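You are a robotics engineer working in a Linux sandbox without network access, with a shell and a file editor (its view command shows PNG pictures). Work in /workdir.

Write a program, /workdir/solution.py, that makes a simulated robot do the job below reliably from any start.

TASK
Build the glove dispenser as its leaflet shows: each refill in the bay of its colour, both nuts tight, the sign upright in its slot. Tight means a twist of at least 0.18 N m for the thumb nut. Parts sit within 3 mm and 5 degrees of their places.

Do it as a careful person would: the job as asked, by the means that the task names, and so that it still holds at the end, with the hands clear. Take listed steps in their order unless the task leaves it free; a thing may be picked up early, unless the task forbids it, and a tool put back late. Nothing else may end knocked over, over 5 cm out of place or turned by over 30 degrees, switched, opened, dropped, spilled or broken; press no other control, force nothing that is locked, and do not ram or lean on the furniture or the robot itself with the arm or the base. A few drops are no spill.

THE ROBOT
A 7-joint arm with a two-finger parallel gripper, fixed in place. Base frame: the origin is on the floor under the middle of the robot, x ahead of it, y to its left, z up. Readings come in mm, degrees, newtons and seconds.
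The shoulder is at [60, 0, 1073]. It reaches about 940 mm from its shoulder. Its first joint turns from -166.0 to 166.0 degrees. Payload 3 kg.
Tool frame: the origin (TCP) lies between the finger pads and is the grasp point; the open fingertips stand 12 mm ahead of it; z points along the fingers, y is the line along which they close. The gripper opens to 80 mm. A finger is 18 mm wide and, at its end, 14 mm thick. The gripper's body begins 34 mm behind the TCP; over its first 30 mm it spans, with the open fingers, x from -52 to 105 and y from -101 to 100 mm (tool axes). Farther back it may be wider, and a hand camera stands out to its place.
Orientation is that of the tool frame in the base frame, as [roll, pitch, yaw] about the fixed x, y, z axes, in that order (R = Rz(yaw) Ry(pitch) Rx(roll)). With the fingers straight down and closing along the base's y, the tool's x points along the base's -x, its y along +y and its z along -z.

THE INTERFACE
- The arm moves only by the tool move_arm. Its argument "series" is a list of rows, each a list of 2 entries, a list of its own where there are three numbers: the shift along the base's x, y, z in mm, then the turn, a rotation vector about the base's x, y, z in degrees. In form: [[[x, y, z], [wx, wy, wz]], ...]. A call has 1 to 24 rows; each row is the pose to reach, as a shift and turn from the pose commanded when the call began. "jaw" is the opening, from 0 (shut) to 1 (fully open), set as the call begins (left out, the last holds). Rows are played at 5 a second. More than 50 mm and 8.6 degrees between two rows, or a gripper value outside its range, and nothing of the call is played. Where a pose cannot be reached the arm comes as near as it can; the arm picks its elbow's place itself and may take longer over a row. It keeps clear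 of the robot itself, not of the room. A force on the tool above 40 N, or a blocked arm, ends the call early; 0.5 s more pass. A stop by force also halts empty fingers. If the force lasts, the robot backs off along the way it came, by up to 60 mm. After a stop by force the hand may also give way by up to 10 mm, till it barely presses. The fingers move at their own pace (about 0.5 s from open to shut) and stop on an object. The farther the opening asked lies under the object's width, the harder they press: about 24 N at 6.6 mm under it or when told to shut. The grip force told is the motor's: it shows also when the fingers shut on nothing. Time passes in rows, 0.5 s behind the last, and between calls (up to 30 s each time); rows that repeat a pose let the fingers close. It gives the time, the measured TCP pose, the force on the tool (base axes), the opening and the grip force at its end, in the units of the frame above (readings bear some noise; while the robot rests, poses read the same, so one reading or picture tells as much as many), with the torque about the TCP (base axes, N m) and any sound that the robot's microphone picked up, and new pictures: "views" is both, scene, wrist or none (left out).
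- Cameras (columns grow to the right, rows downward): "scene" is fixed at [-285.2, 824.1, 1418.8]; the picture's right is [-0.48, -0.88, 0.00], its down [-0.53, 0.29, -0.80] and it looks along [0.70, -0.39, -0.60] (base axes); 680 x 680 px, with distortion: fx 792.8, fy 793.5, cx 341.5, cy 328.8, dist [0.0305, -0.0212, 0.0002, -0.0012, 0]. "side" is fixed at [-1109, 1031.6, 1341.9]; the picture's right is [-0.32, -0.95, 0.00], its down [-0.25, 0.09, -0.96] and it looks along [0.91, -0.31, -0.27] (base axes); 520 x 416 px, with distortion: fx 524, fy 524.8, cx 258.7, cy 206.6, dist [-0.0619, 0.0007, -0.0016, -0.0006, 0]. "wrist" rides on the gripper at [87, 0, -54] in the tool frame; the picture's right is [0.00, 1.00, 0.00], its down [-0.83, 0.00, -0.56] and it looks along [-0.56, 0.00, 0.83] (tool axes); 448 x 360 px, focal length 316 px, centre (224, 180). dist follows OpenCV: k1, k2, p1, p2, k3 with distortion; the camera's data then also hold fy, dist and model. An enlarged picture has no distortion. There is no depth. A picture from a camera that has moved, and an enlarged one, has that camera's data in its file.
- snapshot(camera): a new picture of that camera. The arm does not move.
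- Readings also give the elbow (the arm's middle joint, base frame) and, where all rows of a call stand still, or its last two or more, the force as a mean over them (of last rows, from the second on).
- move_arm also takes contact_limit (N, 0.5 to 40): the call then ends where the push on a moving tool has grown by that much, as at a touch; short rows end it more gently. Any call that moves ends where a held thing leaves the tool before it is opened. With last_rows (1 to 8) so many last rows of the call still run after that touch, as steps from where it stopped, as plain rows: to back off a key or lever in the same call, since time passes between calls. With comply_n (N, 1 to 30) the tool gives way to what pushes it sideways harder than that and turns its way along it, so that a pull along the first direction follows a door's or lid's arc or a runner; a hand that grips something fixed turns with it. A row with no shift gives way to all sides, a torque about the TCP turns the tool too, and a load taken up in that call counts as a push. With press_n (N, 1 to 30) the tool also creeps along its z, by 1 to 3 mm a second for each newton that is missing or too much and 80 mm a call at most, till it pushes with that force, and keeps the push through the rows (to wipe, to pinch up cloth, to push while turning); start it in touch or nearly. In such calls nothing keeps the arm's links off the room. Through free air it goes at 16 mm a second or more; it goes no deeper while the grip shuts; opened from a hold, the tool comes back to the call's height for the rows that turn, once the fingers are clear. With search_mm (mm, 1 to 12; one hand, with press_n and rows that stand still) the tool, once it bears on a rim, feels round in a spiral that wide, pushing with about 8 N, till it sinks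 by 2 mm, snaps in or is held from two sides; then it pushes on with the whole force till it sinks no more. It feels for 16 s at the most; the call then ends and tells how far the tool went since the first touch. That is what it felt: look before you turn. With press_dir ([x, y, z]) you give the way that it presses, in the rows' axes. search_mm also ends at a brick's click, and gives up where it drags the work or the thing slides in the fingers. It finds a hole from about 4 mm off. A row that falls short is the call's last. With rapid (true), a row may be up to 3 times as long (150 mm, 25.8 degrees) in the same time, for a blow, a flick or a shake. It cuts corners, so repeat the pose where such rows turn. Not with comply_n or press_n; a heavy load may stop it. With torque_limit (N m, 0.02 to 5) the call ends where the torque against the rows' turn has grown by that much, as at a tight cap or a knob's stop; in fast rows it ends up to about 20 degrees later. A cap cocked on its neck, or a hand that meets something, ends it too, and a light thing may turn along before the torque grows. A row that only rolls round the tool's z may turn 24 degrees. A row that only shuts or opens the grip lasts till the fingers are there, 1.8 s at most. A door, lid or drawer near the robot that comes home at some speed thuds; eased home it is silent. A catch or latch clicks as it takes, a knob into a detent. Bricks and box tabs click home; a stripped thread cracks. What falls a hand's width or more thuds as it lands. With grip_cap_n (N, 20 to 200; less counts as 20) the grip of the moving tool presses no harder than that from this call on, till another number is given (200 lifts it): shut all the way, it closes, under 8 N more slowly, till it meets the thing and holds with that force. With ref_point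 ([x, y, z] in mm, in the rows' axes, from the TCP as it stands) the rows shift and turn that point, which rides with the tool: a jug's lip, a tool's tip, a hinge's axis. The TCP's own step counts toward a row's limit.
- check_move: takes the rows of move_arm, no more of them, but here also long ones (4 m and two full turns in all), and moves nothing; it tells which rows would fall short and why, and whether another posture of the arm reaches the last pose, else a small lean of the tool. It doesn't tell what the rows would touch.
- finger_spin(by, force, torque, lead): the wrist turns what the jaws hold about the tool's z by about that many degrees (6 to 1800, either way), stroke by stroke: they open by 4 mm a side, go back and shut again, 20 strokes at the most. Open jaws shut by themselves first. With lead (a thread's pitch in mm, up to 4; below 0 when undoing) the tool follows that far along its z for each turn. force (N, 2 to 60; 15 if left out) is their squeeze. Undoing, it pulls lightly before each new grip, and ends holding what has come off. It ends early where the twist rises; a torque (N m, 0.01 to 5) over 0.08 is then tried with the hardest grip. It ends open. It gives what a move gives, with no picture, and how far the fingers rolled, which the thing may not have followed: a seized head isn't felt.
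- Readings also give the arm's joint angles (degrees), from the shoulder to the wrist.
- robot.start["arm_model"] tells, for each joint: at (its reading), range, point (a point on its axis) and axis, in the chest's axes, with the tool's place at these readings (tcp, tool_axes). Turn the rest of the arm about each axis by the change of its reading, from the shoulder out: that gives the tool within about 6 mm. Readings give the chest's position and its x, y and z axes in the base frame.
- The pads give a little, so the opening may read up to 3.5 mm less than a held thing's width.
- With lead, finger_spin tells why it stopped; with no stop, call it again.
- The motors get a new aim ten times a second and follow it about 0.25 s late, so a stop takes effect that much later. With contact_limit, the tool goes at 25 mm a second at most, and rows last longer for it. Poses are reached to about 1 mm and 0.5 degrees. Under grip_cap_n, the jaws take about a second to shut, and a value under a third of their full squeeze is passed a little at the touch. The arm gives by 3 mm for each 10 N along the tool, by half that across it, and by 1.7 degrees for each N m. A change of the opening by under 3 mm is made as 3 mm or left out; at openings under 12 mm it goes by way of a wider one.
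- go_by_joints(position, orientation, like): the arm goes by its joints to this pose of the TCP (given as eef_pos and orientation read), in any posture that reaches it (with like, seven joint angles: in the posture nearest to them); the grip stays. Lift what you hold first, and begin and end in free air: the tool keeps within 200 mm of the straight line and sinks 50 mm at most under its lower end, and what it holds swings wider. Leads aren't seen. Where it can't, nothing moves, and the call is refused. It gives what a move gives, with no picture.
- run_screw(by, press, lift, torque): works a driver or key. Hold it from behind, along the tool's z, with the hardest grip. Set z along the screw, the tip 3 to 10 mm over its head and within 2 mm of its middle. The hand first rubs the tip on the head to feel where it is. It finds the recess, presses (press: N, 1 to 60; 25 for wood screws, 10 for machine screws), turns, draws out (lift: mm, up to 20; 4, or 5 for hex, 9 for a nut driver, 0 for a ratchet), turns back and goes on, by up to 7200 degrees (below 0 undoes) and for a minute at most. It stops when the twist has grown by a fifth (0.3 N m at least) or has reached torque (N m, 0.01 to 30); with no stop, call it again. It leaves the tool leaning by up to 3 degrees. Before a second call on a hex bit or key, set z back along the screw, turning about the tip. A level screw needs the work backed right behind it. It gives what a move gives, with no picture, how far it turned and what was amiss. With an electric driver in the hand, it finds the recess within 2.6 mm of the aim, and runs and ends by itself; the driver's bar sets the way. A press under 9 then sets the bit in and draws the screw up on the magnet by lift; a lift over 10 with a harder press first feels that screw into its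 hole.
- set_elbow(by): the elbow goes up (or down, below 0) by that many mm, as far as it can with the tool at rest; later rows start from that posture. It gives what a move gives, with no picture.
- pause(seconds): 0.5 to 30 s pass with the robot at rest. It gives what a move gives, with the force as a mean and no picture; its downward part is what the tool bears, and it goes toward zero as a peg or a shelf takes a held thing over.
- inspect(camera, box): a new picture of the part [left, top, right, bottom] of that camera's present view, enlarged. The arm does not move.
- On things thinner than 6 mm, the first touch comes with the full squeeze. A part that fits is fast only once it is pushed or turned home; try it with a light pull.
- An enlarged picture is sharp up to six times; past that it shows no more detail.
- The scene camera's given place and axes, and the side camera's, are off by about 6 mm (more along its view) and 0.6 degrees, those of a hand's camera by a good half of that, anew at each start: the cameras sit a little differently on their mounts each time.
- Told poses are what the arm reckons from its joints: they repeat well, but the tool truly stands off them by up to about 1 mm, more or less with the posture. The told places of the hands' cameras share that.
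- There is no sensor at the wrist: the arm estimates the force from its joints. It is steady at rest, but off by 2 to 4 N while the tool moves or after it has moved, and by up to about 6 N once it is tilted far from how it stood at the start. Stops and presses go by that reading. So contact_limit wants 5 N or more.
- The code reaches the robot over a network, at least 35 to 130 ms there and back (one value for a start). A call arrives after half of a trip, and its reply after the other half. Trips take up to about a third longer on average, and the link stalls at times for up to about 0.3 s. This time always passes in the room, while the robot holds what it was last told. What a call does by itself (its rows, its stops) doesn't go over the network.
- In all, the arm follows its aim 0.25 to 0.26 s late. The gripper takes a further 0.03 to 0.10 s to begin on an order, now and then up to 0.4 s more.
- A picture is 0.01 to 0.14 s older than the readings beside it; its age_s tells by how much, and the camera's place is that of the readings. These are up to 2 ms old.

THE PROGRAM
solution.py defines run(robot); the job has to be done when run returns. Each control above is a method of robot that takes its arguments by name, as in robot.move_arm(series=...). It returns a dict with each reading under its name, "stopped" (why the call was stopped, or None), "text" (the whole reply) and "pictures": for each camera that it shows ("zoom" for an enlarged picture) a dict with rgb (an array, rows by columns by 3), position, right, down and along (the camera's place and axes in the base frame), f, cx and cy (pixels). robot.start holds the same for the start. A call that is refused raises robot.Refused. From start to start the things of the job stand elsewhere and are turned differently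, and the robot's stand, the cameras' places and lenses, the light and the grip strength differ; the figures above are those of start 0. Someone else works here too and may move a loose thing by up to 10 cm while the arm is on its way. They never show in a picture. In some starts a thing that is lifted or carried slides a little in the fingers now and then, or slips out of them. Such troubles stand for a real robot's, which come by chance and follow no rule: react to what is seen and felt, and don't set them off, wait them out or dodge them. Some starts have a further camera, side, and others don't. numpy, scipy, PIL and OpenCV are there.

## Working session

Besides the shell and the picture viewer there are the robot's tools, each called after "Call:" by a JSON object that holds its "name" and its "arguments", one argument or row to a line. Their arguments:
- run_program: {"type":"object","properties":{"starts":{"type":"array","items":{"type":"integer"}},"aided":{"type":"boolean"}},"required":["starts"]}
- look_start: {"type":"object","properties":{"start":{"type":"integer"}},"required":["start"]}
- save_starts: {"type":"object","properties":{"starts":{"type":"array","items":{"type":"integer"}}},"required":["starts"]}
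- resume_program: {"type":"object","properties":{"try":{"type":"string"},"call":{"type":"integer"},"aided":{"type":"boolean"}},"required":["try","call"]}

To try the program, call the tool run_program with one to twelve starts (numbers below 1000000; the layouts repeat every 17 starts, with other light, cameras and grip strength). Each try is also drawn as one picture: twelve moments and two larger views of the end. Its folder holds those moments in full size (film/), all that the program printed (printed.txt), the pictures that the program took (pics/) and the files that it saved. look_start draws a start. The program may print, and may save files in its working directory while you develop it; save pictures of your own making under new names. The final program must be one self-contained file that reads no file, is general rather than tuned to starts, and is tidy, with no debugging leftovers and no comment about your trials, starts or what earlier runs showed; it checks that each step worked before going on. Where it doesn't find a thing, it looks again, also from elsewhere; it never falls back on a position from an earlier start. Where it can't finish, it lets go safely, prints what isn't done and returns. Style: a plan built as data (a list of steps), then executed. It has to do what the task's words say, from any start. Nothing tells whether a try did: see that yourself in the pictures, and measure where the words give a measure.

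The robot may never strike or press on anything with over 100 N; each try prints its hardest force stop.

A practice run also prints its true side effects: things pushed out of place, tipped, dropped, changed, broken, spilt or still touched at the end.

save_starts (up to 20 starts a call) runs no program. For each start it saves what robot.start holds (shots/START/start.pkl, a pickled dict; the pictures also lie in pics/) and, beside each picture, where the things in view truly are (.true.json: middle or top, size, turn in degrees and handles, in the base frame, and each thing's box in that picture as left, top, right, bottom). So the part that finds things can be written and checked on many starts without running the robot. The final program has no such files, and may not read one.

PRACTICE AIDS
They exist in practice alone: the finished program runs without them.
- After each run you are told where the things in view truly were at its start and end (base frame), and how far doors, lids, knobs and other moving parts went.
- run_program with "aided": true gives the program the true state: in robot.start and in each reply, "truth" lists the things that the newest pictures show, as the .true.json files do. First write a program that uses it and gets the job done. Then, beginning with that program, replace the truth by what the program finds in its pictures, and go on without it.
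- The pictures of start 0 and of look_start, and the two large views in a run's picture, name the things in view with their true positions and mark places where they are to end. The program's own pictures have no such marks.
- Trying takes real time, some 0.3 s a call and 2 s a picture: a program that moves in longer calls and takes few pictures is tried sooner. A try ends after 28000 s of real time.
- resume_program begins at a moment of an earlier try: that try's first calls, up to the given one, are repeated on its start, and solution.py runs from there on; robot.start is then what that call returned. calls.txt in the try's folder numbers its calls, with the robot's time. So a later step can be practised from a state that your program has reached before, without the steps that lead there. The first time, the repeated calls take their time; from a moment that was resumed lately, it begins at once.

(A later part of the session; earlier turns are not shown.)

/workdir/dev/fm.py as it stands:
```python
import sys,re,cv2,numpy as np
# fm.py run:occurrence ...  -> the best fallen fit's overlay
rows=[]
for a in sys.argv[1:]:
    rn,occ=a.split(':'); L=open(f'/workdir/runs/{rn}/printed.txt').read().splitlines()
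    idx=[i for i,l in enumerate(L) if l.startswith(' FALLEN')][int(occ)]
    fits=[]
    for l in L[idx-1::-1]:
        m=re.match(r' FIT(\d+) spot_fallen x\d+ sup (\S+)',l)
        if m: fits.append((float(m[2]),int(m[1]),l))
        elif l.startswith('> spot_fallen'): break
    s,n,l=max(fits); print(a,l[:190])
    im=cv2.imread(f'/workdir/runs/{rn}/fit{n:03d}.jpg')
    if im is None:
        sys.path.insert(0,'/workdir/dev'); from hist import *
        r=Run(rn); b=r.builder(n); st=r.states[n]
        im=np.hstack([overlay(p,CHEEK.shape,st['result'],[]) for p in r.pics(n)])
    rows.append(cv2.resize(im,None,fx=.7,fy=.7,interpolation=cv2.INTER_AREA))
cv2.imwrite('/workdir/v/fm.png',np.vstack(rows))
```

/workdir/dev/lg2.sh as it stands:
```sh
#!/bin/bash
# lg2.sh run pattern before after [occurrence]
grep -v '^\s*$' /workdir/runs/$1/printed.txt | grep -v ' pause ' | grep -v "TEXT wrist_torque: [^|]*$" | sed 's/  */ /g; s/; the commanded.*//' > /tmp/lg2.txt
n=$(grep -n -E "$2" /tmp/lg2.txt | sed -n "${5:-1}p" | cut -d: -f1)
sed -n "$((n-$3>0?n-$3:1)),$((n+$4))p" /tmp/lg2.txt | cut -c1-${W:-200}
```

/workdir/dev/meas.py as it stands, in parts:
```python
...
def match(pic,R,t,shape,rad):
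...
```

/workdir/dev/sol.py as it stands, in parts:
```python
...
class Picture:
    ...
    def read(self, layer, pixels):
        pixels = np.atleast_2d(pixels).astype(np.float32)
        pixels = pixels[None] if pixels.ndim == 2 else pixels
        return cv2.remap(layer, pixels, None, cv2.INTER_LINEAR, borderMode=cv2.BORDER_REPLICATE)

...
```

View /workdir/v/a.png

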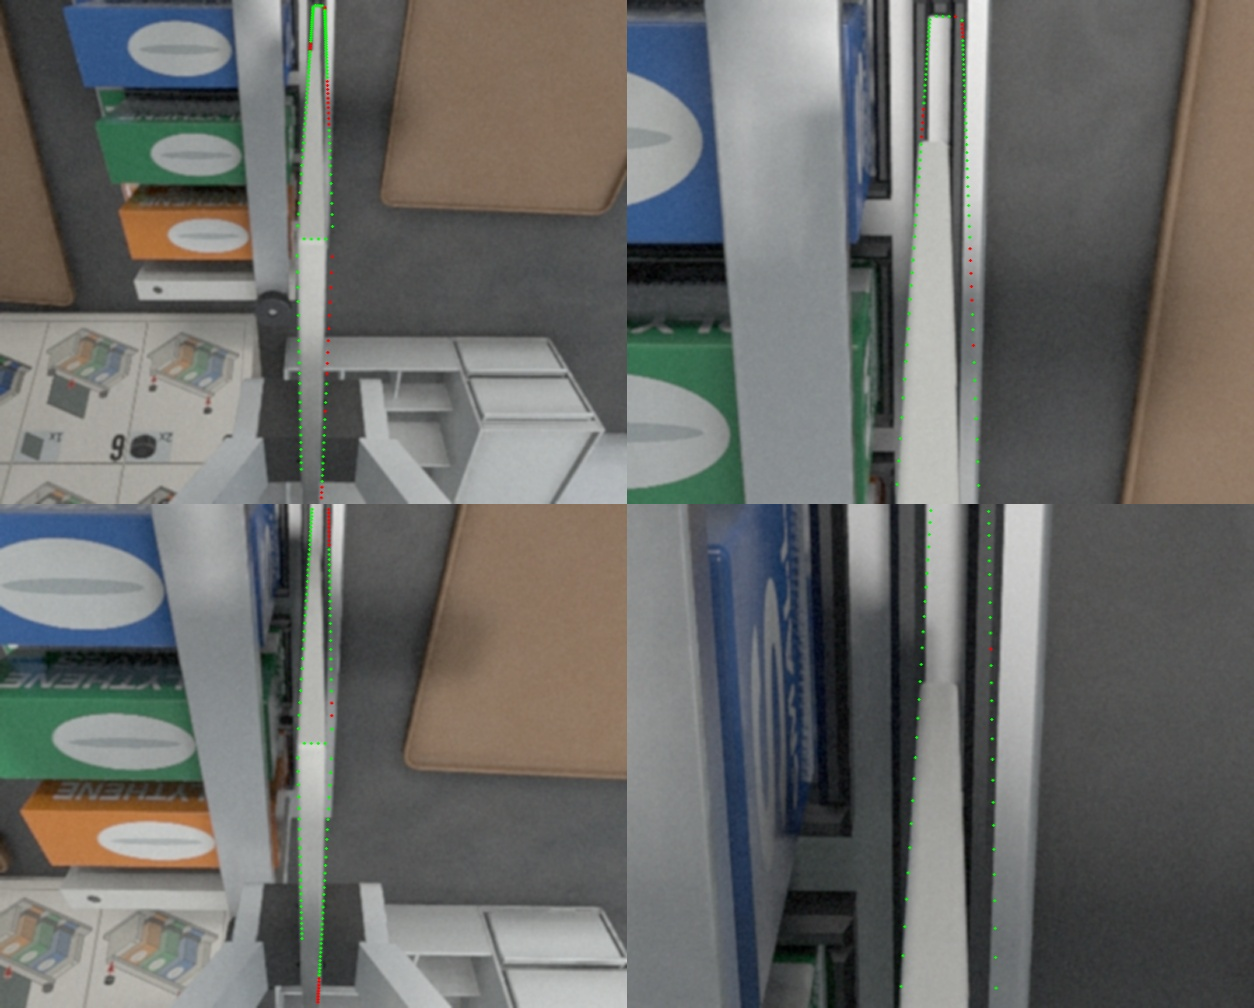

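View /workdir/v/b.png

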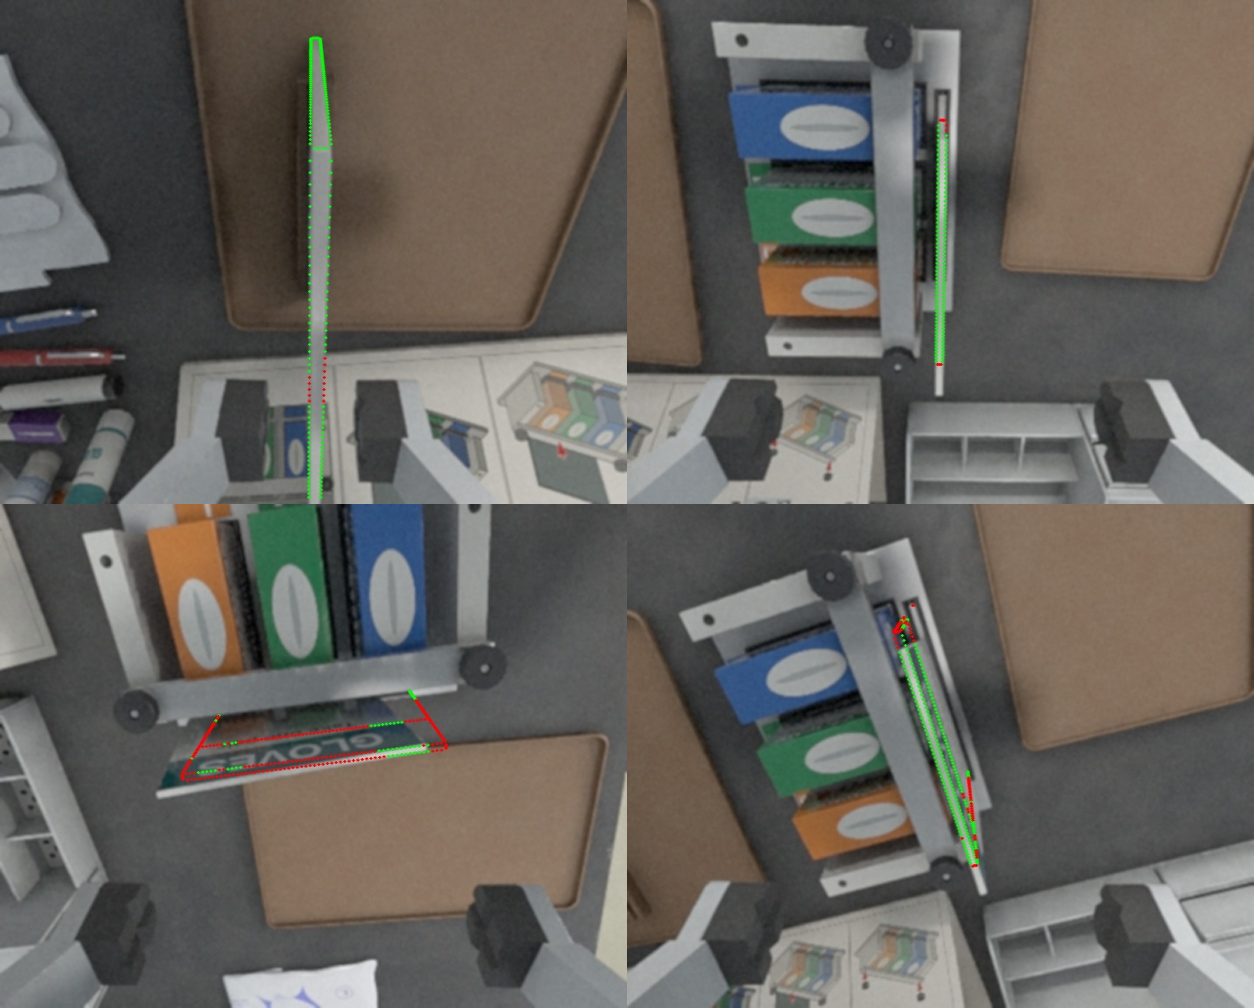

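```bash
cd /workdir && W=220 dev/lg2.sh 031_start70 'passed its limit' 32 22
```

```text
 #419 t608 move_a 2 [[0.0, 0.0, 0.0], [-0.1, -0.1, -0.0]] -> [379.3, 554.2, 831.8] F[0.3, -1.2, 1.5] g37.7/0.0 q[14, 51, 52, 104, -50, 52, -99] 
 #420 t609 move_a 2 [[0.0, 0.0, 0.0], [-0.1, -0.1, -0.0]] -> [379.3, 554.3, 831.9] F[-0.4, -0.9, 2.1] g37.7/0.0 q[15, 51, 51, 103, -50, 52, -99] 
 #421 t610 move_a 2 [[0.0, 0.0, 0.0], [0.3, 0.1, -0.0]] -> [379.4, 554.5, 832.0] F[-0.9, -1.3, 3.1] g37.7/0.1 q[15, 51, 51, 103, -50, 52, -99] 
 HEIGHT follow_nut 0.505433866997123
> stands_fast
 #422 t612 move_a 2 [[0.0, 0.0, 0.0], [0.0, 0.0, 0.0]] {'jaw': 0.0} -> [379.1, 554.8, 832.0] F[-1.2, 0.7, 3.0] g25.0/23.8 q[15, 51, 51, 103, -50, 52, -100] 
 TRUE thumb nut [378.0, 555.0, 822.0] 171.0 0
 #423 t614 move_a 9 [[0.0, 0.0, 0.0], [-0.0, -0.0, -55.0]] -> [378.4, 554.2, 831.5] F[-1.5, -5.3, 3.8] g25.1/24.0 q[20, 46, 44, 104, -42, 48, -49] 
 #424 t615 move_a 2 [[0.0, 0.0, 0.0], [-0.0, 0.0, -7.0]] -> [379.1, 553.3, 831.4] F[-2.5, -6.8, 4.5] g24.7/24.1 q[21, 45, 43, 104, -41, 47, -42] 
 #425 t616 move_a 2 [[0.0, 0.0, 0.0], [0.0, 0.0, -7.0]] -> [378.6, 554.1, 831.6] F[-3.2, -4.2, 3.4] g25.0/24.5 q[22, 44, 42, 104, -40, 47, -36] 
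 #426 t617 move_a 2 [[0.0, 0.0, 0.0], [-0.0, -0.0, -7.0]] -> [378.3, 554.5, 831.6] F[-1.0, -3.9, 2.7] g25.4/24.2 q[23, 44, 40, 104, -38, 47, -30] 
 #427 t618 move_a 2 [[0.0, 0.0, 0.0], [0.0, 0.0, -7.0]] -> [378.3, 554.5, 831.6] F[-3.2, -3.9, 2.7] g25.2/24.1 q[24, 43, 39, 105, -37, 46, -23] 
 #428 t619 move_a 2 [[0.0, 0.0, 0.0], [-0.0, 0.0, -7.0]] -> [378.4, 554.0, 831.5] F[-4.7, -5.6, 3.5] g24.8/24.1 q[25, 43, 38, 105, -36, 45, -17] 
 #429 t620 move_a 2 [[0.0, 0.0, 0.0], [-0.0, 0.0, -7.0]] -> [378.1, 555.0, 831.5] F[-2.4, 1.1, 1.1] g24.7/23.8 q[26, 42, 37, 105, -35, 45, -10] 
 #430 t621 move_a 2 [[0.0, 0.0, 0.0], [-0.0, 0.0, -7.0]] -> [378.2, 554.6, 831.4] F[-3.8, -1.3, 2.8] g25.2/24.0 q[27, 42, 36, 105, -34, 44, -4] 
 #431 t622 move_a 2 [[0.0, 0.0, 0.0], [0.0, 0.0, 0.0]] {'jaw': 0.47} -> [379.0, 554.4, 831.4] F[0.4, -0.4, 0.6] g38.2/0.1 q[27, 42, 35, 105, -33, 44, -4] 
 HEIGHT stands_fast True
 #432 t624 move_a 5 [[0.0, 0.0, 40.0], [0.0, 0.0, 0.0]] -> [379.1, 554.0, 871.6] F[-0.8, -1.4, 2.7] g38.2/0.0 q[26, 37, 38, 106, -30, 48, -6] 
> check_seat thumb nut
 #433 t625 move_a 2 [[0.0, 0.0, 21.3], [0.0, 0.0, 0.0]] -> [379.1, 554.3, 892.9] F[-1.6, -1.0, 2.9] g38.2/0.1 q[23, 36, 41, 106, -30, 50, -6] 
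 #434 t626 move_a 4 [[-1.5, -20.8, 87.4], [-10.3, 1.0, -0.0]] {'jaw': 1.0} -> [377.5, 533.6, 980.0] F[0.2, -1.6, 2.0] g80.0/0.0 q[24, 30, 43, 98, -24, 71, -10] 
 FIT72 refit_base x1 sup 0.90 col 1.00 seen 0.32 moved [-0.68 -0.56 -0.12 -0.02 -0. -0.1 ] at [422.81 447.09 731.36] yaw -45.77 pics [436]
 FIT73 seen_in_seat x1 sup 0.69 col 1.00 seen 1.00 moved [ 0.05 0.32 0.23 -0.23 0.03 0. ] at [378.43 556.26 821.79] yaw -45.77 pics [436]
 SEAT thumb nut [ 0.05 0.32 0.23 -0.23 0.03 0. ]
> fit right thumb nut
> survey
 PARTS [('sign', [744.6, 347.5, 790.9]), ('thumb nut', [660.5, 240.0, 732.1])]
 GRASP thumb nut cost 0.33 gap 44.0 grip [-0. 0. 9.5] pitch 0 posture [147.05 -58.22] [189.37 66.19]
> surround thumb nut
 GRASP thumb nut cost 0.33 gap 44.0 grip [-0. 0. 9.5] pitch 0 posture [147.05 -58.22] [189.37 66.19]
 #437 t632 move_a 12 [[282.9, -293.6, -87.0], [10.3, -1.7, -4.7]] {'jaw': 1.0} -> [660.1, 241.0, 892.8] F[0.8, -1.2, 1.8] g80.0/0.1 q[-8, 34, 33, 104, -24, 48, -44] 
 TRUE gloves sign [735.0, 342.0, 791.0] 54.0 5
 #438 t633 move_a 4 [[0.4, -1.0, -91.2], [-0.3, 0.2, 0.0]] {'jaw': 1.0} -> [660.5, 239.8, 811.9] F[-0.5, -3.3, 2.1] g80.0/0.1 q[-4, 42, 28, 103, -28, 42, -41] stopped in row 4: the force on the tool passed its limit at 7
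 TEXT wrist_torque: [0.18, -0.02, 0.1] | stops so far: 1, the hardest at 74 N | stopped in row 4: the force on the tool passed its limit at 74 N (the readings are from after the stop)
! surround: Trouble stopped in row 4: the force on the tool passed its limit at 74 N (the readings are from after the stop)
> recover
 #441 t638 move_a 10 [[0.0, 0.0, 78.5], [0.0, 0.0, 0.0]] -> [661.2, 239.0, 891.5] F[-0.2, -1.3, 1.3] g80.0/0.0 q[-7, 34, 32, 104, -23, 49, -44] 
> fit right thumb nut
> survey
 #442 t641 move_a 9 [[24.4, 77.8, 130.5], [-11.6, 8.5, -52.8]] {'jaw': 1.0} -> [685.5, 316.9, 1022.4] F[-2.1, -1.8, 2.4] g80.0/0.1 q[13, 44, 23, 61, -14, 92, 6] 
> confirm thumb nut
 #445 t645 move_a 7 [[-54.4, -148.0, 8.7], [1.1, -1.5, 39.9]] {'jaw': 1.0} -> [631.3, 169.3, 1030.8] F[0.4, 0.2, 2.9] g80.0/0.1 q[-5, 17, 27, 103, -17, 72, -39] 
 CONFIRM [660.47 240.2 732.03]
 #448 t650 move_a 17 [[-505.3, 382.4, 28.5], [-1.8, 0.6, 16.4]] {'jaw': 1.0} -> [126.1, 551.8, 1059.1] F[0.0, -0.8, 2.0] g80.0/0.2 q[31, 18, 58, 104, -14, 80, 11] 
 #452 t657 move_a 16 [[460.1, -374.6, 0.3], [-0.1, 0.2, -64.4]] {'jaw': 1.0} -> [585.5, 177.7, 1059.9] F[0.0, -1.6, 0.6] g80.0/0.1 q[-6, 12, 27, 104, -5, 80, 4] 
 #455 t662 move_a 9 [[-174.9, 253.4, -0.3], [0.1, -0.2, 32.1]] {'jaw': 1.0} -> [411.5, 430.3, 1059.2] F[-0.5, -1.5, 2.8] g80.0/0.1 q[11, 14, 44, 104, -9, 80, 7] 
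 #458 t666 move_a 11 [[-270.0, 250.4, 0.3], [0.1, 0.1, 32.3]] {'jaw': 1.0} -> [140.9, 681.0, 1059.2] F[0.4, -2.6, 2.9] g80.0/0.0 q[57, 46, 46, 62, -28, 98, 13] 
 #462 t674 move_a 20 [[568.5, -462.4, 0.2], [-0.1, -0.1, -64.4]] {'jaw': 1.0} -> [709.5, 218.0, 1059.5] F[-1.0, -0.9, 1.9] g80.0/0.1 q[2, 40, 27, 63, -16, 95, 7] 
 #465 t678 move_a 11 [[-217.0, 313.8, 0.0], [0.2, 0.1, 31.9]] {'jaw': 1.0} -> [492.2, 531.7, 1059.8] F[0.4, -1.2, 2.7] g80.0/0.0 q[29, 42, 37, 63, -22, 96, 11] 
 #469 t684 move_a 12 [[-384.1, -128.8, -0.4], [-0.2, -0.0, 32.7]] {'jaw': 1.0} -> [108.2, 402.8, 1059.5] F[0.5, -1.4, 2.7] g80.0/0.0 q[27, -25, 51, 134, 17, 78, -16] 
 #473 t690 move_a 12 [[335.7, -274.0, 0.1], [0.1, -0.1, -64.7]] {'jaw': 1.0} -> [444.3, 128.8, 1058.9] F[-2.5, -2.2, 1.4] g80.0/0.0 q[-5, -17, 22, 135, 6, 74, -6] 
 #476 t693 move_a 7 [[-128.1, 185.5, 0.6], [-0.3, 0.2, 32.2]] {'jaw': 1.0} -> [315.7, 314.5, 1060.1] F[1.0, -2.0, 1.8] g80.0/0.2 q[10, -19, 38, 134, 10, 76, -10] 
 #480 t700 move_a 13 [[437.3, -32.7, -38.2], [0.4, 0.2, 45.9]] {'jaw': 1.0} -> [753.3, 282.0, 1021.7] F[0.9, -1.4, 1.2] g80.0/0.1 q[12, 48, 25, 56, -32, 86, -62] 
 #483 t705 move_a 17 [[-546.6, 313.9, 37.8], [0.1, -0.2, 56.6]] {'jaw': 1.0} -> [206.9, 595.7, 1060.1] F[1.9, -2.0, 1.9] g80.0/0.2 q[32, 23, 55, 100, -33, 75, -56] 
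 #487 t713 move_a 18 [[454.0, -473.2, -0.3], [-0.1, -0.1, -64.7]] {'jaw': 1.0} -> [660.6, 123.1, 1059.3] F[0.1, -1.7, 0.9] g80.0/0.0 q[-8, 16, 26, 101, -22, 71, -63] 
```

```bash
cd /workdir && grep -v '^\s*$' runs/031_start51/printed.txt | grep -E '^(>|!| OFF| SEAT| PARTS|   TRUE (blue|green|orange|keeper))' | sed 's/  */ /g' | cut -c1-150 | awk '/fit blue/{f=1} f' | head -120
```

```text
> fit blue refill
> survey
 PARTS [('sign', [730.3, 315.7, 791.4]), ('blue refill', [276.4, 777.1, 760.1]), ('green refill', [327.0, 735.4, 759.6]), ('orange refill', [376.6, 69
> surround blue refill
> take blue refill
 TRUE blue glove refill [278.0, 777.0, 786.0] -41.0 1
> line_up
 TRUE blue glove refill [277.0, 777.0, 922.0] -41.0 1
 TRUE blue glove refill [393.0, 523.0, 921.0] -47.0 1
 TRUE blue glove refill [397.0, 527.0, 774.0] -47.0 6
! line_up: Trouble stopped in row 5: the held thing left the tool; the commanded pose is now the measured one
> recover
> fit blue refill
> check_seat blue refill
 SEAT blue refill [ 0.1 0.88 0.8 -0.71 -0.11 0.02]
> fit green refill
> survey
> confirm thumb nut
> confirm thumb nut
 PARTS [('sign', [730.6, 316.1, 790.3]), ('green refill', [327.7, 735.4, 759.1]), ('orange refill', [377.3, 691.9, 760.1]), ('keeper bar', [622.6, 352
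> surround green refill
> take green refill
 TRUE green glove refill [325.0, 731.0, 760.0] -41.0 0
! take: Trouble stopped in row 5: the held thing left the tool; the commanded pose is now the measured one
> recover
> fit green refill
> survey
> confirm thumb nut
> confirm thumb nut
 PARTS [('sign', [743.7, 325.0, 790.2]), ('green refill', [325.9, 731.9, 759.3]), ('orange refill', [377.2, 691.8, 760.3]), ('keeper bar', [622.9, 352
> surround green refill
 TRUE green glove refill [245.0, 732.0, 760.0] -46.0 1
! surround: Trouble the green refill is not where it was
> recover
> fit green refill
> survey
> confirm thumb nut
> confirm thumb nut
 PARTS [('sign', [730.7, 316.1, 789.2]), ('green refill', [245.5, 733.1, 759.1]), ('orange refill', [377.3, 691.8, 760.0]), ('keeper bar', [622.9, 352
> surround green refill
> take green refill
 TRUE green glove refill [245.0, 732.0, 785.0] -46.0 1
> line_up
 TRUE green glove refill [245.0, 732.0, 921.0] -46.0 1
 TRUE green glove refill [435.0, 479.0, 921.0] -47.0 1
 TRUE green glove refill [437.0, 484.0, 790.0] -47.0 1
> insert
 TRUE green glove refill [434.0, 479.0, 788.0] -47.0 1
 TRUE green glove refill [434.0, 480.0, 783.0] -47.0 1
 TRUE green glove refill [434.0, 479.0, 774.0] -47.0 1
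 OFF [-0.37 0.16 6.19 -0.21 0.19 -0.06]
 OFF [-0.37 0.16 6.19 -0.21 0.19 -0.06]
 TRUE green glove refill [435.0, 479.0, 768.0] -47.0 0
 OFF [-0.61 -0.65 -0.02 -0.44 0.33 -0.1 ]
> let_go
> check_seat green refill
 SEAT green refill [-0.4 0.39 0.63 0.18 -0.05 0.13]
> fit orange refill
> survey
 PARTS [('sign', [730.7, 316.1, 789.2]), ('orange refill', [377.3, 691.8, 760.0]), ('keeper bar', [622.9, 352.7, 727.4]), ('thumb nut', [578.7, 209.5,
> surround orange refill
> take orange refill
 TRUE orange glove refill [377.0, 691.0, 785.0] -41.0 1
> line_up
 TRUE orange glove refill [378.0, 691.0, 920.0] -41.0 1
 TRUE orange glove refill [475.0, 435.0, 921.0] -48.0 1
 TRUE orange glove refill [477.0, 438.0, 790.0] -47.0 0
> insert
 TRUE orange glove refill [474.0, 436.0, 788.0] -47.0 0
 TRUE orange glove refill [474.0, 436.0, 783.0] -47.0 0
 TRUE orange glove refill [475.0, 435.0, 773.0] -47.0 0
 OFF [ 0.08 0.05 5.33 0.17 -0.16 -0.1 ]
 OFF [ 0.08 0.05 5.33 0.17 -0.16 -0.1 ]
 TRUE orange glove refill [475.0, 436.0, 768.0] -47.0 0
 OFF [-0.13 -0.67 0.14 -0.39 -0.03 -0.04]
> let_go
> check_seat orange refill
 SEAT orange refill [-0.06 0.14 0.31 0.19 -0.12 -0.1 ]
> fit keeper bar
> survey
 PARTS [('sign', [730.7, 316.1, 789.2]), ('keeper bar', [622.9, 352.7, 727.4]), ('thumb nut', [578.7, 209.5, 730.6]), ('thumb nut', [627.0, 245.8, 730
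> surround keeper bar
> take keeper bar
 TRUE keeper bar [634.0, 337.0, 729.0] 36.0 0
 TRUE keeper bar [634.0, 337.0, 755.0] 36.0 0
> line_up
 TRUE keeper bar [634.0, 337.0, 890.0] 36.0 0
 TRUE keeper bar [450.0, 492.0, 890.0] 132.0 0
 TRUE keeper bar [449.0, 492.0, 844.0] 132.0 1
> insert
 TRUE keeper bar [468.0, 509.0, 841.0] 132.0 1
 TRUE keeper bar [468.0, 509.0, 836.0] 132.0 1
 TRUE keeper bar [468.0, 510.0, 826.0] 133.0 1
 OFF [ 0.01 -0.23 18.46 -0.05 -0.01 0.2 ]
 TRUE keeper bar [468.0, 510.0, 820.0] 133.0 0
 OFF [-0.67 -0.3 11.76 -0.68 0.14 0.22]
> straighten
 TRUE keeper bar [467.0, 510.0, 822.0] 133.0 1
 OFF [-0.44 -0.64 13.1 0.22 0.14 0.02]
 TRUE keeper bar [467.0, 510.0, 819.0] 133.0 2
 OFF [-0.51 -0.34 8.02 -0.08 0.04 0.03]
 TRUE keeper bar [467.0, 510.0, 817.0] 133.0 4
 OFF [-1.33 -0.98 14.22 -8.41 -0.25 0.05]
! insert: Trouble the keeper bar does not go into its place
> recover
 TRUE keeper bar [467.0, 510.0, 900.0] 133.0 3
> fit keeper bar
> line_up
 TRUE keeper bar [449.0, 491.0, 895.0] 132.0 5
 TRUE keeper bar [449.0, 490.0, 883.0] 132.0 5
 TRUE keeper bar [447.0, 491.0, 843.0] 133.0 2
> insert
 TRUE keeper bar [468.0, 509.0, 828.0] 132.0 1
 OFF [-0.18 0.33 19.39 0.02 0.15 -0.04]
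 OFF [-0.79 0.27 8.8 -0.68 0.25 0.06]
 OFF [-0.56 0.91 7.74 -3.79 -0.04 0.09]
> straighten
 OFF [-0.62 1. 10.41 -0.09 0.05 -0.02]
 OFF [-0.72 1.21 7.21 -0.09 0.15 -0.01]
 OFF [-0.82 0.68 5.58 -2.22 0.26 0.01]
```

```bash
cd /workdir && W=220 dev/lg2.sh 031_start49 'held thing left' 14 50 | grep -v "^ #.*move_a.*jaw': 1.0"
```

```text
 TRUE glue stick [1006.0, 267.0, 768.0] -25.0 0
 FIT51 see_loose x1 sup 1.00 col 1.00 seen 0.83 moved [-0.71 -1.95 -0.07 -0.26 -0.01 -0.01] at [605.65 259.42 727.13] yaw 145.50 pics [235]
 GRASP keeper bar cost 1.03 gap 42.0 grip [ 0. 42. 10.17] pitch 7 posture [239.43 -34.74] [207.31 29.08]
 #236 t296 move_a 4 [[6.6, 7.6, -42.6], [5.8, -4.0, 0.0]] {'jaw': 0.53} -> [582.7, 224.7, 754.1] F[2.3, 2.7, -0.1] g41.8/0.2 q[5, 37, 15, 124, -17, 15, -22] 
 FIT52 see_loose x1 sup 1.00 col 1.00 seen 0.59 moved [-0.23 -0.06 1.64 0.2 -0.01 0.03] at [605.87 259.33 728.77] yaw 145.54 pics [238]
 #239 t298 move_a 2 [[-0.3, -0.1, 0.0], [0.0, 0.0, 0.0]] -> [582.2, 224.7, 753.7] F[2.8, 1.2, -0.4] g41.8/0.1 q[5, 37, 15, 124, -17, 15, -22] 
 #240 t300 move_a 3 [[-0.0, -0.0, -14.8], [0.0, 0.0, 0.0]] {'contact_limit': 7} -> [582.0, 225.1, 738.8] F[1.1, 0.0, -0.3] g41.8/0.1 q[6, 39, 14, 123, -18, 14, -22] 
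> take keeper bar
 #241 t301 move_a 2 [[0.0, 0.0, 0.0], [0.0, 0.0, 0.0]] {'jaw': 0.0} -> [581.8, 225.1, 738.8] F[1.3, 0.4, -0.1] g23.5/39.1 q[6, 39, 14, 123, -18, 14, -22] 
 TRUE keeper bar [605.0, 257.0, 754.0] 56.0 0
 #242 t302 move_a 5 [[0.0, 0.0, 25.0], [0.0, 0.0, 0.0]] -> [582.2, 224.5, 763.4] F[3.6, 2.0, -1.1] g23.5/38.7 q[4, 36, 16, 125, -17, 16, -23] 
> line_up
 TRUE keeper bar [609.0, 236.0, 736.0] 55.0 90
 #243 t304 move_a 6 [[0.0, 0.0, 136.6], [0.0, 0.0, 0.0]] -> [581.5, 224.2, 895.2] F[1.7, 1.0, -0.8] g0.0/30.5 q[-4, 18, 26, 128, -7, 30, -29] stopped in row 5: the held thing left the tool
 TEXT wrist_torque: [-0.15, 0.15, -0.18] | stopped in row 5: the held thing left the tool
! line_up: Trouble stopped in row 5: the held thing left the tool
> recover
 #245 t306 move_a 2 [[0.0, 0.0, 0.0], [0.0, 0.0, 0.0]] {'jaw': 0.15} -> [581.5, 224.2, 895.2] F[2.0, 1.5, -0.3] g12.0/0.1 q[-4, 18, 26, 128, -7, 30, -29] 
 #246 t307 move_a 1 [[0.0, 0.0, 5.0], [0.0, 0.0, 0.0]] -> [581.4, 224.1, 900.5] F[3.6, 2.2, -1.8] g12.0/0.3 q[-4, 17, 26, 128, -6, 31, -30] 
> fit keeper bar
> survey
> confirm thumb nut
 CONFIRM [608.97 109.68 731.91]
> confirm thumb nut
 CONFIRM [643.3 159.36 731.54]
> spot_fallen keeper bar
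 FIT53 spot_fallen x5 sup 0.61 col 1.00 seen 1.00 moved [-0.67 0.84 -0.44 0.04 2.48 -0.76] at [609.98 237.59 738.66] yaw -54.28 pics [263, 266, 269]
 FIT54 spot_fallen x5 sup 0.68 col 1.00 seen 1.00 moved [ 2.48 -0.72 -1.88 -0.01 8.45 2.65] at [610.77 237.12 735.76] yaw -34.46 pics [263, 266, 269]
 FIT55 spot_fallen x5 sup 0.42 col 1.00 seen 1.00 moved [10.49 0.27 2.5 -0.08 -6.49 0.93] at [606.56 232.16 743.16] yaw -36.80 pics [263, 266, 269]
 FIT56 spot_fallen x5 sup 0.49 col 1.00 seen 1.00 moved [12.11 -0.87 -3.11 0.02 7.58 -0.39] at [613.07 241.42 743.91] yaw -34.94 pics [263, 266, 269]
 FIT57 spot_fallen x5 sup 0.31 col 1.00 seen 1.00 moved [-1.42 0.47 -0.62 -0.02 3.35 0.62] at [609.27 243.21 772.23] yaw -112.07 pics [263, 266, 269]
 FIT58 spot_fallen x5 sup 0.33 col 1.00 seen 1.00 moved [-1.34 -0.4 0.8 -0.06 -4.22 -0.6 ] at [609.41 243.14 772.15] yaw -110.00 pics [263, 266, 269]
 FALLEN None
> spot_fallen keeper bar
 FIT59 spot_fallen x5 sup 0.61 col 1.00 seen 1.00 moved [ 2.4 -0.31 -2.67 -0.44 12.16 -1.3 ] at [609.44 238.48 734.63] yaw 173.81 pics [308, 311, 314]
 FIT60 spot_fallen x5 sup 0.75 col 1.00 seen 1.00 moved [ 1.06 -0.14 -0.13 0.05 0.18 1.81] at [609.51 237.74 735.73] yaw 143.01 pics [308, 311, 314]
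 FIT61 spot_fallen x5 sup 0.24 col 1.00 seen 1.00 moved [14.45 3.64 -1.5 0.45 1.78 1.39] at [606.87 229.48 776.73] yaw -135.55 pics [308, 311, 314]
 FIT62 spot_fallen x5 sup 0.47 col 1.00 seen 1.00 moved [-2.06 -0.06 -0.54 -0.08 4.14 -0.31] at [599.85 221.85 759.04] yaw 143.32 pics [308, 311, 314]
 FIT63 spot_fallen x5 sup 0.44 col 1.00 seen 1.00 moved [-2.07 -0.27 0.57 0.05 -4.36 -0.5 ] at [613.16 240.89 758.83] yaw 150.25 pics [308, 311, 314]
 FIT64 spot_fallen x5 sup 0.30 col 1.00 seen 1.00 moved [11.23 -3.7 -2.1 0.1 4.49 2.38] at [598.91 220.13 761.11] yaw 64.30 pics [308, 311, 314]
 FALLEN (array([609.51, 237.74, 735.73]), array([1. , 0. , 0.03]))
 PARTS [('sign', [718.3, 259.5, 790.8]), ('keeper bar', [609.5, 237.7, 735.7]), ('thumb nut', [643.3, 159.4, 731.5]), ('thumb nut', [609.0, 109.7, 731.9])]
> stand_up keeper bar
> plan_turn keeper bar
```

```bash
cd /workdir && cat dev/hist.py dev/ft2.py; python dev/fm.py 031_start49:0 031_start49:1
```

```text
import sys,glob,json,re,pickle; sys.path.insert(0,'/workdir/dev')
import sol
from sol import *
np.set_printoptions(precision=2,suppress=True,linewidth=200)
class Run:
    def __init__(s,name):
        s.dir=f'/workdir/runs/{name}'; s.states=pickle.load(open(s.dir+'/states.pkl','rb'))
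        calls=[int(l.split()[0]) for l in open(s.dir+'/calls.txt') if 'snapshot' in l or 'inspect' in l]
        files=sorted((f for f in glob.glob(s.dir+'/pics/*.png') if '/000_' not in f),key=lambda f:int(f.split('/')[-1].split('_')[0]))
        s.files=dict(zip(calls,files)); s.log=open(s.dir+'/printed.txt').read().splitlines()
        s.info={}; cur=''; phase=''; true={}
        for l in s.log:
            if l.startswith('> fit '): cur=l[6:]
            if l.startswith('> '): phase=l[2:].split()[0]
            m=re.match(r'\s+TRUE (.*?) \[(.*?)\] (\S+) (\S+)',l)
            if m: true[m[1]]=(np.array(m[2].split(','),float),float(m[3]),float(m[4]))
            m=re.match(r' FIT(\d+) ',l)
            if m: s.info[int(m[1])]=dict(cur=cur,phase=phase,true=dict(true),line=l)
    def data(s,n):
        f=s.files[n]; d=json.load(open(f[:-3]+'json')); d['rgb']=cv2.imread(f)[...,::-1].copy(); return d
    def pics(s,k):
        out=[]
        for n,cam,fing in s.states[k]['pics']:
            p=Picture(s.data(n),fingers=fing); p.camera=cam; out.append(p)
        return out
    def builder(s,k):
        st=s.states[k]; start=pickle.load(open('/workdir/shots/0/start.pkl','rb'))
        b=Builder(type('R',(),dict(start=start))()); be=b.bench
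        b.arm.pose=st['tool']; b.arm.gap=st['gap']; be.mount=st['mount']; be.base=st['base']; be.colours=st['colours']; be.base_shape=base_shape(be.colours); b.seat=st['seat']
        free=list(be.parts)
        for (n,pose,last,grip,seat),h in zip(st['parts'],st.get('homes',[None]*9)):
            p=next(p for p in free if p.kind.name==n); free.remove(p); p.pose,p.last,p.grip,p.seat,p.home=pose,last,grip,seat,(pose if h is None else h)
        return b
def overlay(pic, shape, pose, boxes, k=1.4):
    im = cv2.resize((255 * (np.clip(pic.image[..., ::-1], 0, 255) / 255.) ** .7).astype(np.uint8), None, fx=k, fy=k, interpolation=cv2.INTER_CUBIC)
    m = Matches(pic, shape, pose, boxes, 0.6)
    if m.count:
        for u, ok in zip(pic.project(carry(pose, m.local))[0], m.near * m.firmness):
            cv2.circle(im, tuple((((u + .5) * k - .5) * 8).astype(int).tolist()), 7, (0, 255, 0) if ok > .5 else (0, 0, 255), -1, cv2.LINE_AA, 3)
    return im
from hist import *
import time
CASES=[('027_start0',13,'cheek'),('027_start0',32,'blue refill'),('027_start1',36,'green refill'),('027_start10',14,'cheek'),('027_start11',13,'cheek'),('027_start2',13,'cheek'),('027_start2',39,'blue refill'),('027_start3',13,'cheek'),('027_start3',50,'green refill'),('027_start4',48,'orange refill'),('027_start5',13,'cheek'),('027_start7',14,'cheek'),('027_start8',14,'cheek'),('027_start9',13,'cheek')]
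def setup(name,k,nm):
    r=Run(name); b=r.builder(k); be=b.bench
    part=[p for p in be.parts if p.kind.name==nm and p.pose is None and p.seat is None][0]
    part.pose=max((r.states[k]['result']@f for f in part.kind.flips),key=lambda p:p[2,2])
    for p in be.parts:
        if p.pose is None: p.pose=p.last
    return b,part
if __name__=='__main__':
  for c in CASES:
    b,part=setup(*c); n=[0]
    def reaches(g): n[0]+=1; return True
    b.arm.reaches=reaches
    t=time.time()
    try:
        g,rest=b.plan_turn(part); print(c,'up',part.pose[2,:3],'rel',(inverse(b.bench.base)@part.pose)[:3,3],'cost %.1f'%g.cost,'toolz',g.tool[:3,2],'rest',rest[2,:3],'%.1fs'%(time.time()-t))
    except Trouble as e: print(c,'up',part.pose[2,:3],'rel',(inverse(b.bench.base)@part.pose)[:3,3],e)
031_start49:0  FIT54 spot_fallen x5 sup 0.68 col 1.00 seen 1.00 moved [ 2.48 -0.72 -1.88 -0.01  8.45  2.65] at [610.77 237.12 735.76] yaw -34.46 pics [263, 266, 269]
031_start49:1  FIT60 spot_fallen x5 sup 0.75 col 1.00 seen 1.00 moved [ 1.06 -0.14 -0.13  0.05  0.18  1.81] at [609.51 237.74 735.73] yaw 143.01 pics [308, 311, 314]
```

View /workdir/v/fm.png

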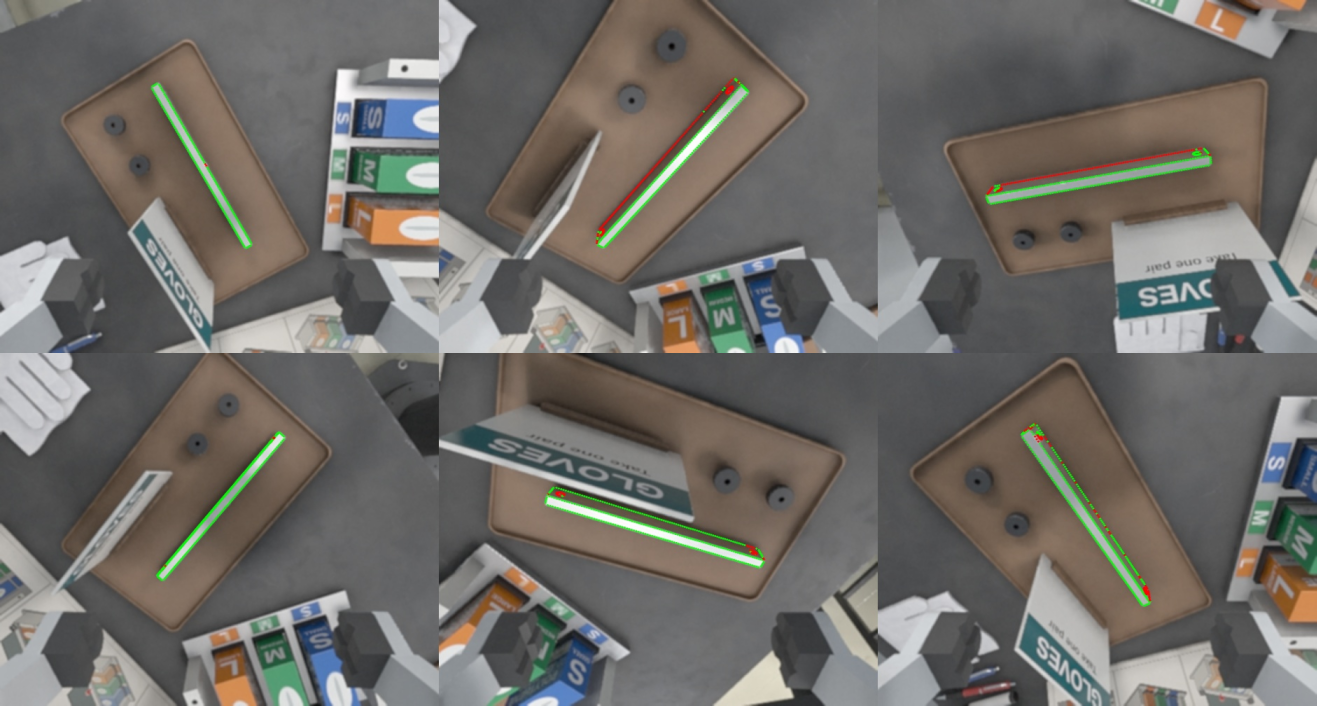

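```bash
cd /workdir && cat > dev/drops.py <<'E'
import glob,re,sys
n=0
for d in sorted(glob.glob('/workdir/runs/0[23][0-9]_start*')):
    num=d.split('/')[-1][:3]
    if num in ('027','029','030') or num<'022': continue
    L=[l for l in open(d+'/printed.txt').read().splitlines()]
    if not any('> fit' in l for l in L): continue
    n+=1; cur=''; ev=[]
    for i,l in enumerate(L):
        if l.startswith('> fit '): cur=l[6:]
        if l.startswith('!') and 'left the tool' in l:
            key=cur.split()[-1]; key={'refill':cur.split()[0]+' glove','cheek':'cheek','bar':'bar','nut':'nut','sign':'sign'}[key]
            t=[x.strip()[5:] for x in L[max(0,i-12):i+6] if 'TRUE' in x and key in x]
            ev.append(f"{cur}/{l[2:].split(':')[0]} -> {t[-1] if t else ''}")
    if ev: print(d.split('/')[-1], 'OK ' if any('is built' in l for l in L) else 'BAD', ' ; '.join(ev))
print(n)
E
python dev/drops.py
```

```text
022_start1 BAD thumb nut/line_up -> thumb nut [149.0, 593.0, 822.0] 125.0 0 ; thumb nut/fit -> thumb nut [149.0, 593.0, 822.0] 125.0 0
024_start12 BAD left cheek/take ->  ; right cheek/line_up -> side cheek [18.0, 691.0, 761.0] -46.0 2
026_start24 OK  blue refill/insert -> blue glove refill [475.0, 453.0, 773.0] 40.0 6 ; green refill/line_up -> green glove refill [522.0, 491.0, 768.0] 40.0 0
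026_start29 OK  blue refill/line_up -> blue glove refill [110.0, 820.0, 760.0] -48.0 0 ; green refill/line_up -> green glove refill [157.0, 770.0, 785.0] -47.0 0 ; green refill/take -> 
026_start32 OK  keeper bar/line_up -> keeper bar [597.0, 256.0, 729.0] 55.0 0
026_start33 BAD right cheek/line_up -> side cheek [554.0, 361.0, 752.0] -99.0 90
028_start45 OK  left cheek/take -> side cheek [62.0, 602.0, 761.0] -48.0 6
031_start49 BAD keeper bar/line_up -> keeper bar [609.0, 236.0, 736.0] 55.0 90
031_start51 BAD blue refill/line_up -> blue glove refill [397.0, 527.0, 774.0] -47.0 6 ; green refill/take -> green glove refill [325.0, 731.0, 760.0] -41.0 0
58
```

```bash
cd /workdir && grep -n "seen_in_seat" runs/031_start51/printed.txt | head -4 | cut -c1-200; cat > dev/seatstat.py <<'E'
import glob,re,collections,numpy as np
S=collections.defaultdict(list)
for d in sorted(glob.glob('/workdir/runs/0[23][0-9]_start*')):
    num=d.split('/')[-1][:3]
    if num in ('029','030') or num<'025': continue
    L=open(d+'/printed.txt').read().splitlines(); ph=''
    for i,l in enumerate(L):
        if l.startswith('> check'): ph=l.split()[1]
        m=re.match(r' FIT(\d+) seen_in_seat x\d+ sup (\S+) col (\S+) seen (\S+)',l)
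        if m:
            nm=' '.join(L[i+1].split('[')[0].split()[1:]).replace(' None',''); nm=nm.split()[-1]
            S[ph,nm].append((float(m[2]),d.split('/')[-1],int(m[1]),'None' in L[i+1]))
for k,v in sorted(S.items()):
    s=np.array([x[0] for x in v]); print(k,len(v),np.round(np.percentile(s,[0,2,5,10,25,50]),2),[(x[0],x[1][:3]+'_'+x[1][9:],x[2],'N'*x[3]) for x in sorted(v)[:7]])
E
python dev/seatstat.py
```

```text
143: FIT10 seen_in_seat x1 sup 0.82 col 1.00 seen 0.88 moved [-0.23  0.24  0.36  0.16  0.35 -0.  ] at [361.49 559.91 767.97] yaw -47.23 pics [101]
215: FIT20 seen_in_seat x1 sup 0.88 col 1.00 seen 0.84 moved [-0.03 -0.34 -0.51  0.31  0.41  0.03] at [509.61 399.49 768.12] yaw 132.67 pics [144]
274: FIT27 seen_in_seat x1 sup 0.61 col 0.90 seen 1.00 moved [ 0.1   0.88  0.8  -0.71 -0.11  0.02] at [396.03 524.44 767.35] yaw -47.27 pics [182]
448: FIT40 seen_in_seat x1 sup 0.92 col 1.00 seen 0.91 moved [-0.4   0.39  0.63  0.18 -0.05  0.13] at [435.94 479.56 767.71] yaw 132.81 pics [310]
('check_all', 'bar') 39 [0.69 0.71 0.75 0.75 0.84 0.94] [(0.69, '028_39', 110, ''), (0.72, '031_56', 115, ''), (0.75, '025_12', 110, ''), (0.75, '026_25', 107, ''), (0.75, '026_27', 110, ''), (0.75, '028_41', 106, ''), (0.76, '026_24', 107, '')]
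('check_all', 'cheek') 78 [0.66 0.77 0.83 0.86 0.91 0.96] [(0.66, '031_52', 111, ''), (0.75, '025_12', 106, ''), (0.78, '026_25', 102, ''), (0.8, '028_35', 110, ''), (0.83, '031_60', 106, ''), (0.84, '028_43', 110, ''), (0.85, '026_32', 103, '')]
('check_all', 'nut') 85 [0.36 0.41 0.43 0.49 0.55 0.64] [(0.36, '026_25', 109, ''), (0.41, '028_40', 109, ''), (0.41, '031_50', 112, ''), (0.43, '025_12', 112, 'N'), (0.43, '026_23', 112, ''), (0.43, '031_52', 113, ''), (0.45, '028_46', 112, '')]
('check_all', 'refill') 117 [0.75 0.8  0.87 0.89 0.92 0.95] [(0.75, '028_43', 108, ''), (0.76, '028_43', 107, ''), (0.78, '026_30', 107, ''), (0.85, '031_60', 104, ''), (0.86, '025_14', 110, ''), (0.87, '025_19', 111, ''), (0.87, '028_42', 102, '')]
('check_all', 'sign') 41 [0.14 0.16 0.68 0.76 0.92 0.94] [(0.14, '031_52', 116, 'N'), (0.17, '031_52', 106, 'N'), (0.68, '031_52', 118, ''), (0.75, '031_60', 102, ''), (0.76, '028_43', 106, ''), (0.83, '028_44', 103, ''), (0.85, '025_9', 161, '')]
('check_seat', 'bar') 86 [0.19 0.2  0.21 0.32 0.41 0.8 ] [(0.19, '027_4', 83, 'N'), (0.19, '027_4', 107, 'N'), (0.2, '027_4', 71, 'N'), (0.2, '027_4', 95, 'N'), (0.21, '027_4', 77, 'N'), (0.21, '027_4', 101, 'N'), (0.22, '027_4', 89, 'N')]
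('check_seat', 'cheek') 139 [0.03 0.05 0.12 0.14 0.84 0.95] [(0.03, '027_7', 24, 'N'), (0.04, '027_7', 60, 'N'), (0.04, '027_7', 80, 'N'), (0.05, '027_7', 48, 'N'), (0.07, '027_7', 36, 'N'), (0.08, '027_7', 72, 'N'), (0.08, '027_7', 84, 'N')]
('check_seat', 'nut') 111 [0.26 0.3  0.37 0.42 0.5  0.69] [(0.26, '027_3', 92, 'N'), (0.27, '027_3', 90, 'N'), (0.29, '027_3', 94, 'N'), (0.32, '027_3', 114, ''), (0.33, '025_21', 74, 'N'), (0.36, '025_21', 114, 'N'), (0.38, '025_21', 128, 'N')]
('check_seat', 'refill') 163 [0.19 0.27 0.28 0.39 0.92 0.97] [(0.19, '027_1', 42, 'N'), (0.26, '027_1', 81, 'N'), (0.27, '027_1', 55, 'N'), (0.27, '027_1', 94, 'N'), (0.27, '027_1', 98, 'N'), (0.28, '027_1', 46, 'N'), (0.28, '027_1', 59, 'N')]
('check_seat', 'sign') 111 [0.21 0.6  0.66 0.76 0.92 0.96] [(0.21, '031_52', 102, 'N'), (0.58, '025_19', 102, 'N'), (0.6, '025_19', 101, 'N'), (0.61, '025_19', 103, ''), (0.64, '025_14', 100, 'N'), (0.65, '025_20', 104, ''), (0.66, '025_14', 101, 'N')]
```

```bash
cd /workdir && cat > dev/sgstat.py <<'E'
import glob,re,numpy as np
out=[]
for d in sorted(glob.glob('/workdir/runs/0[23][0-9]_start*')):
    num=d.split('/')[-1][:3]
    if num in ('029','030') or num<'025': continue
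    L=open(d+'/printed.txt').read().splitlines(); true={}; prev=None; call=0
    for i,l in enumerate(L):
        m=re.match(r'\s+TRUE (.*?) \[(.*?)\] (\S+) (\S+)',l)
        if m: true.setdefault(m[1],[]).append(np.array(m[2].split(','),float))
        m=re.match(r'\s+#(\d+)',l)
        if m: call=int(m[1])
        if l.startswith(' PARTS'):
            P=eval(l[7:])
            for nm,p in P:
                if p is None: continue
                key={'sign':'gloves sign','cheek':'side cheek'}.get(nm,nm.replace(' refill',' glove refill'))
                if key not in true: continue
                e=min((np.array(p)-t for t in true[key]),key=np.linalg.norm)
                if (d,nm,tuple(p)) not in [o[:3] for o in out]: out.append((d,nm,tuple(p),e,call))
for nm in sorted({o[1] for o in out}):
    E=np.array([np.linalg.norm(o[3]) for o in out if o[1]==nm]); print(nm,len(E),np.round(np.percentile(E,[50,75,90,95,100]),1))
for o in out:
    if np.linalg.norm(o[3])>4.5 and '027' not in o[0]: print(o[0].split('/')[-1],o[1],o[4],np.round(o[3],1))
E
python dev/sgstat.py
```

```text
blue refill 115 [2.  2.6 3.1 3.5 5.1]
cheek 162 [  1.8   2.3   2.9   3.2 565.7]
green refill 130 [ 2.1  2.7  3.6  4.5 23.2]
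keeper bar 153 [2.1 2.5 3.1 3.3 4.6]
orange refill 134 [2.1 2.6 3.2 3.4 4.5]
sign 163 [ 2.4  4.7  9.6 12.2 16.4]
thumb nut 319 [  1.9   2.4   2.8   3.1 632.2]
025_start15 thumb nut 38 [-6.650e+01  6.287e+02 -1.000e-01]
025_start15 sign 38 [4.4 5.  0.4]
025_start15 thumb nut 462 [ 137.1  343.8 -116.9]
025_start18 thumb nut 40 [-31.3 561.1  -1. ]
025_start18 thumb nut 243 [ 0.6 -4.8 -0.1]
025_start18 thumb nut 243 [-7.900e+00  5.394e+02 -2.000e-01]
025_start20 sign 32 [ 3.6  5.6 -0.6]
025_start21 keeper bar 32 [-3.8  2.6 -0.5]
025_start22 sign 31 [ 4.2  4.5 -2.7]
025_start22 sign 138 [ 3.2  3.4 -1.1]
026_start26 sign 438 [3.4 4.2 0. ]
026_start28 sign 33 [6.9 4.6 3.4]
026_start29 green refill 272 [-3.3 -2.2 -2.3]
026_start30 sign 437 [-6.5  3.5 -0.2]
028_start36 sign 159 [ 8.2 11.7  0.5]
028_start36 sign 195 [ 8.4 12.   0.5]
028_start36 sign 232 [ 7.8 11.1  0.1]
028_start36 sign 268 [5.6 8.9 0.4]
028_start36 sign 306 [ 7.1 10.6  0.5]
028_start36 sign 342 [ 8.4 12.2  0.5]
028_start36 sign 378 [ 7.9 11.2  0.2]
028_start37 sign 37 [ 6.6  2.3 -1.7]
028_start37 sign 224 [ 6.1  2.  -2.1]
028_start39 sign 55 [7.  4.5 0.2]
028_start45 sign 55 [5.5 3.2 0.4]
031_start51 sign 244 [13.7  9.  -0.8]
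031_start52 sign 59 [ 0.3 -2.7  4.2]
031_start53 sign 41 [ 8.5  8.8 -0.7]
031_start53 sign 458 [ 6.7  6.9 -0.9]
031_start55 sign 46 [5.1 4.2 0.9]
031_start56 sign 58 [3.5 4.4 0.5]
031_start60 sign 53 [8.9 6.7 0. ]
031_start70 sign 41 [ 7.6 10.5 -0.1]
```

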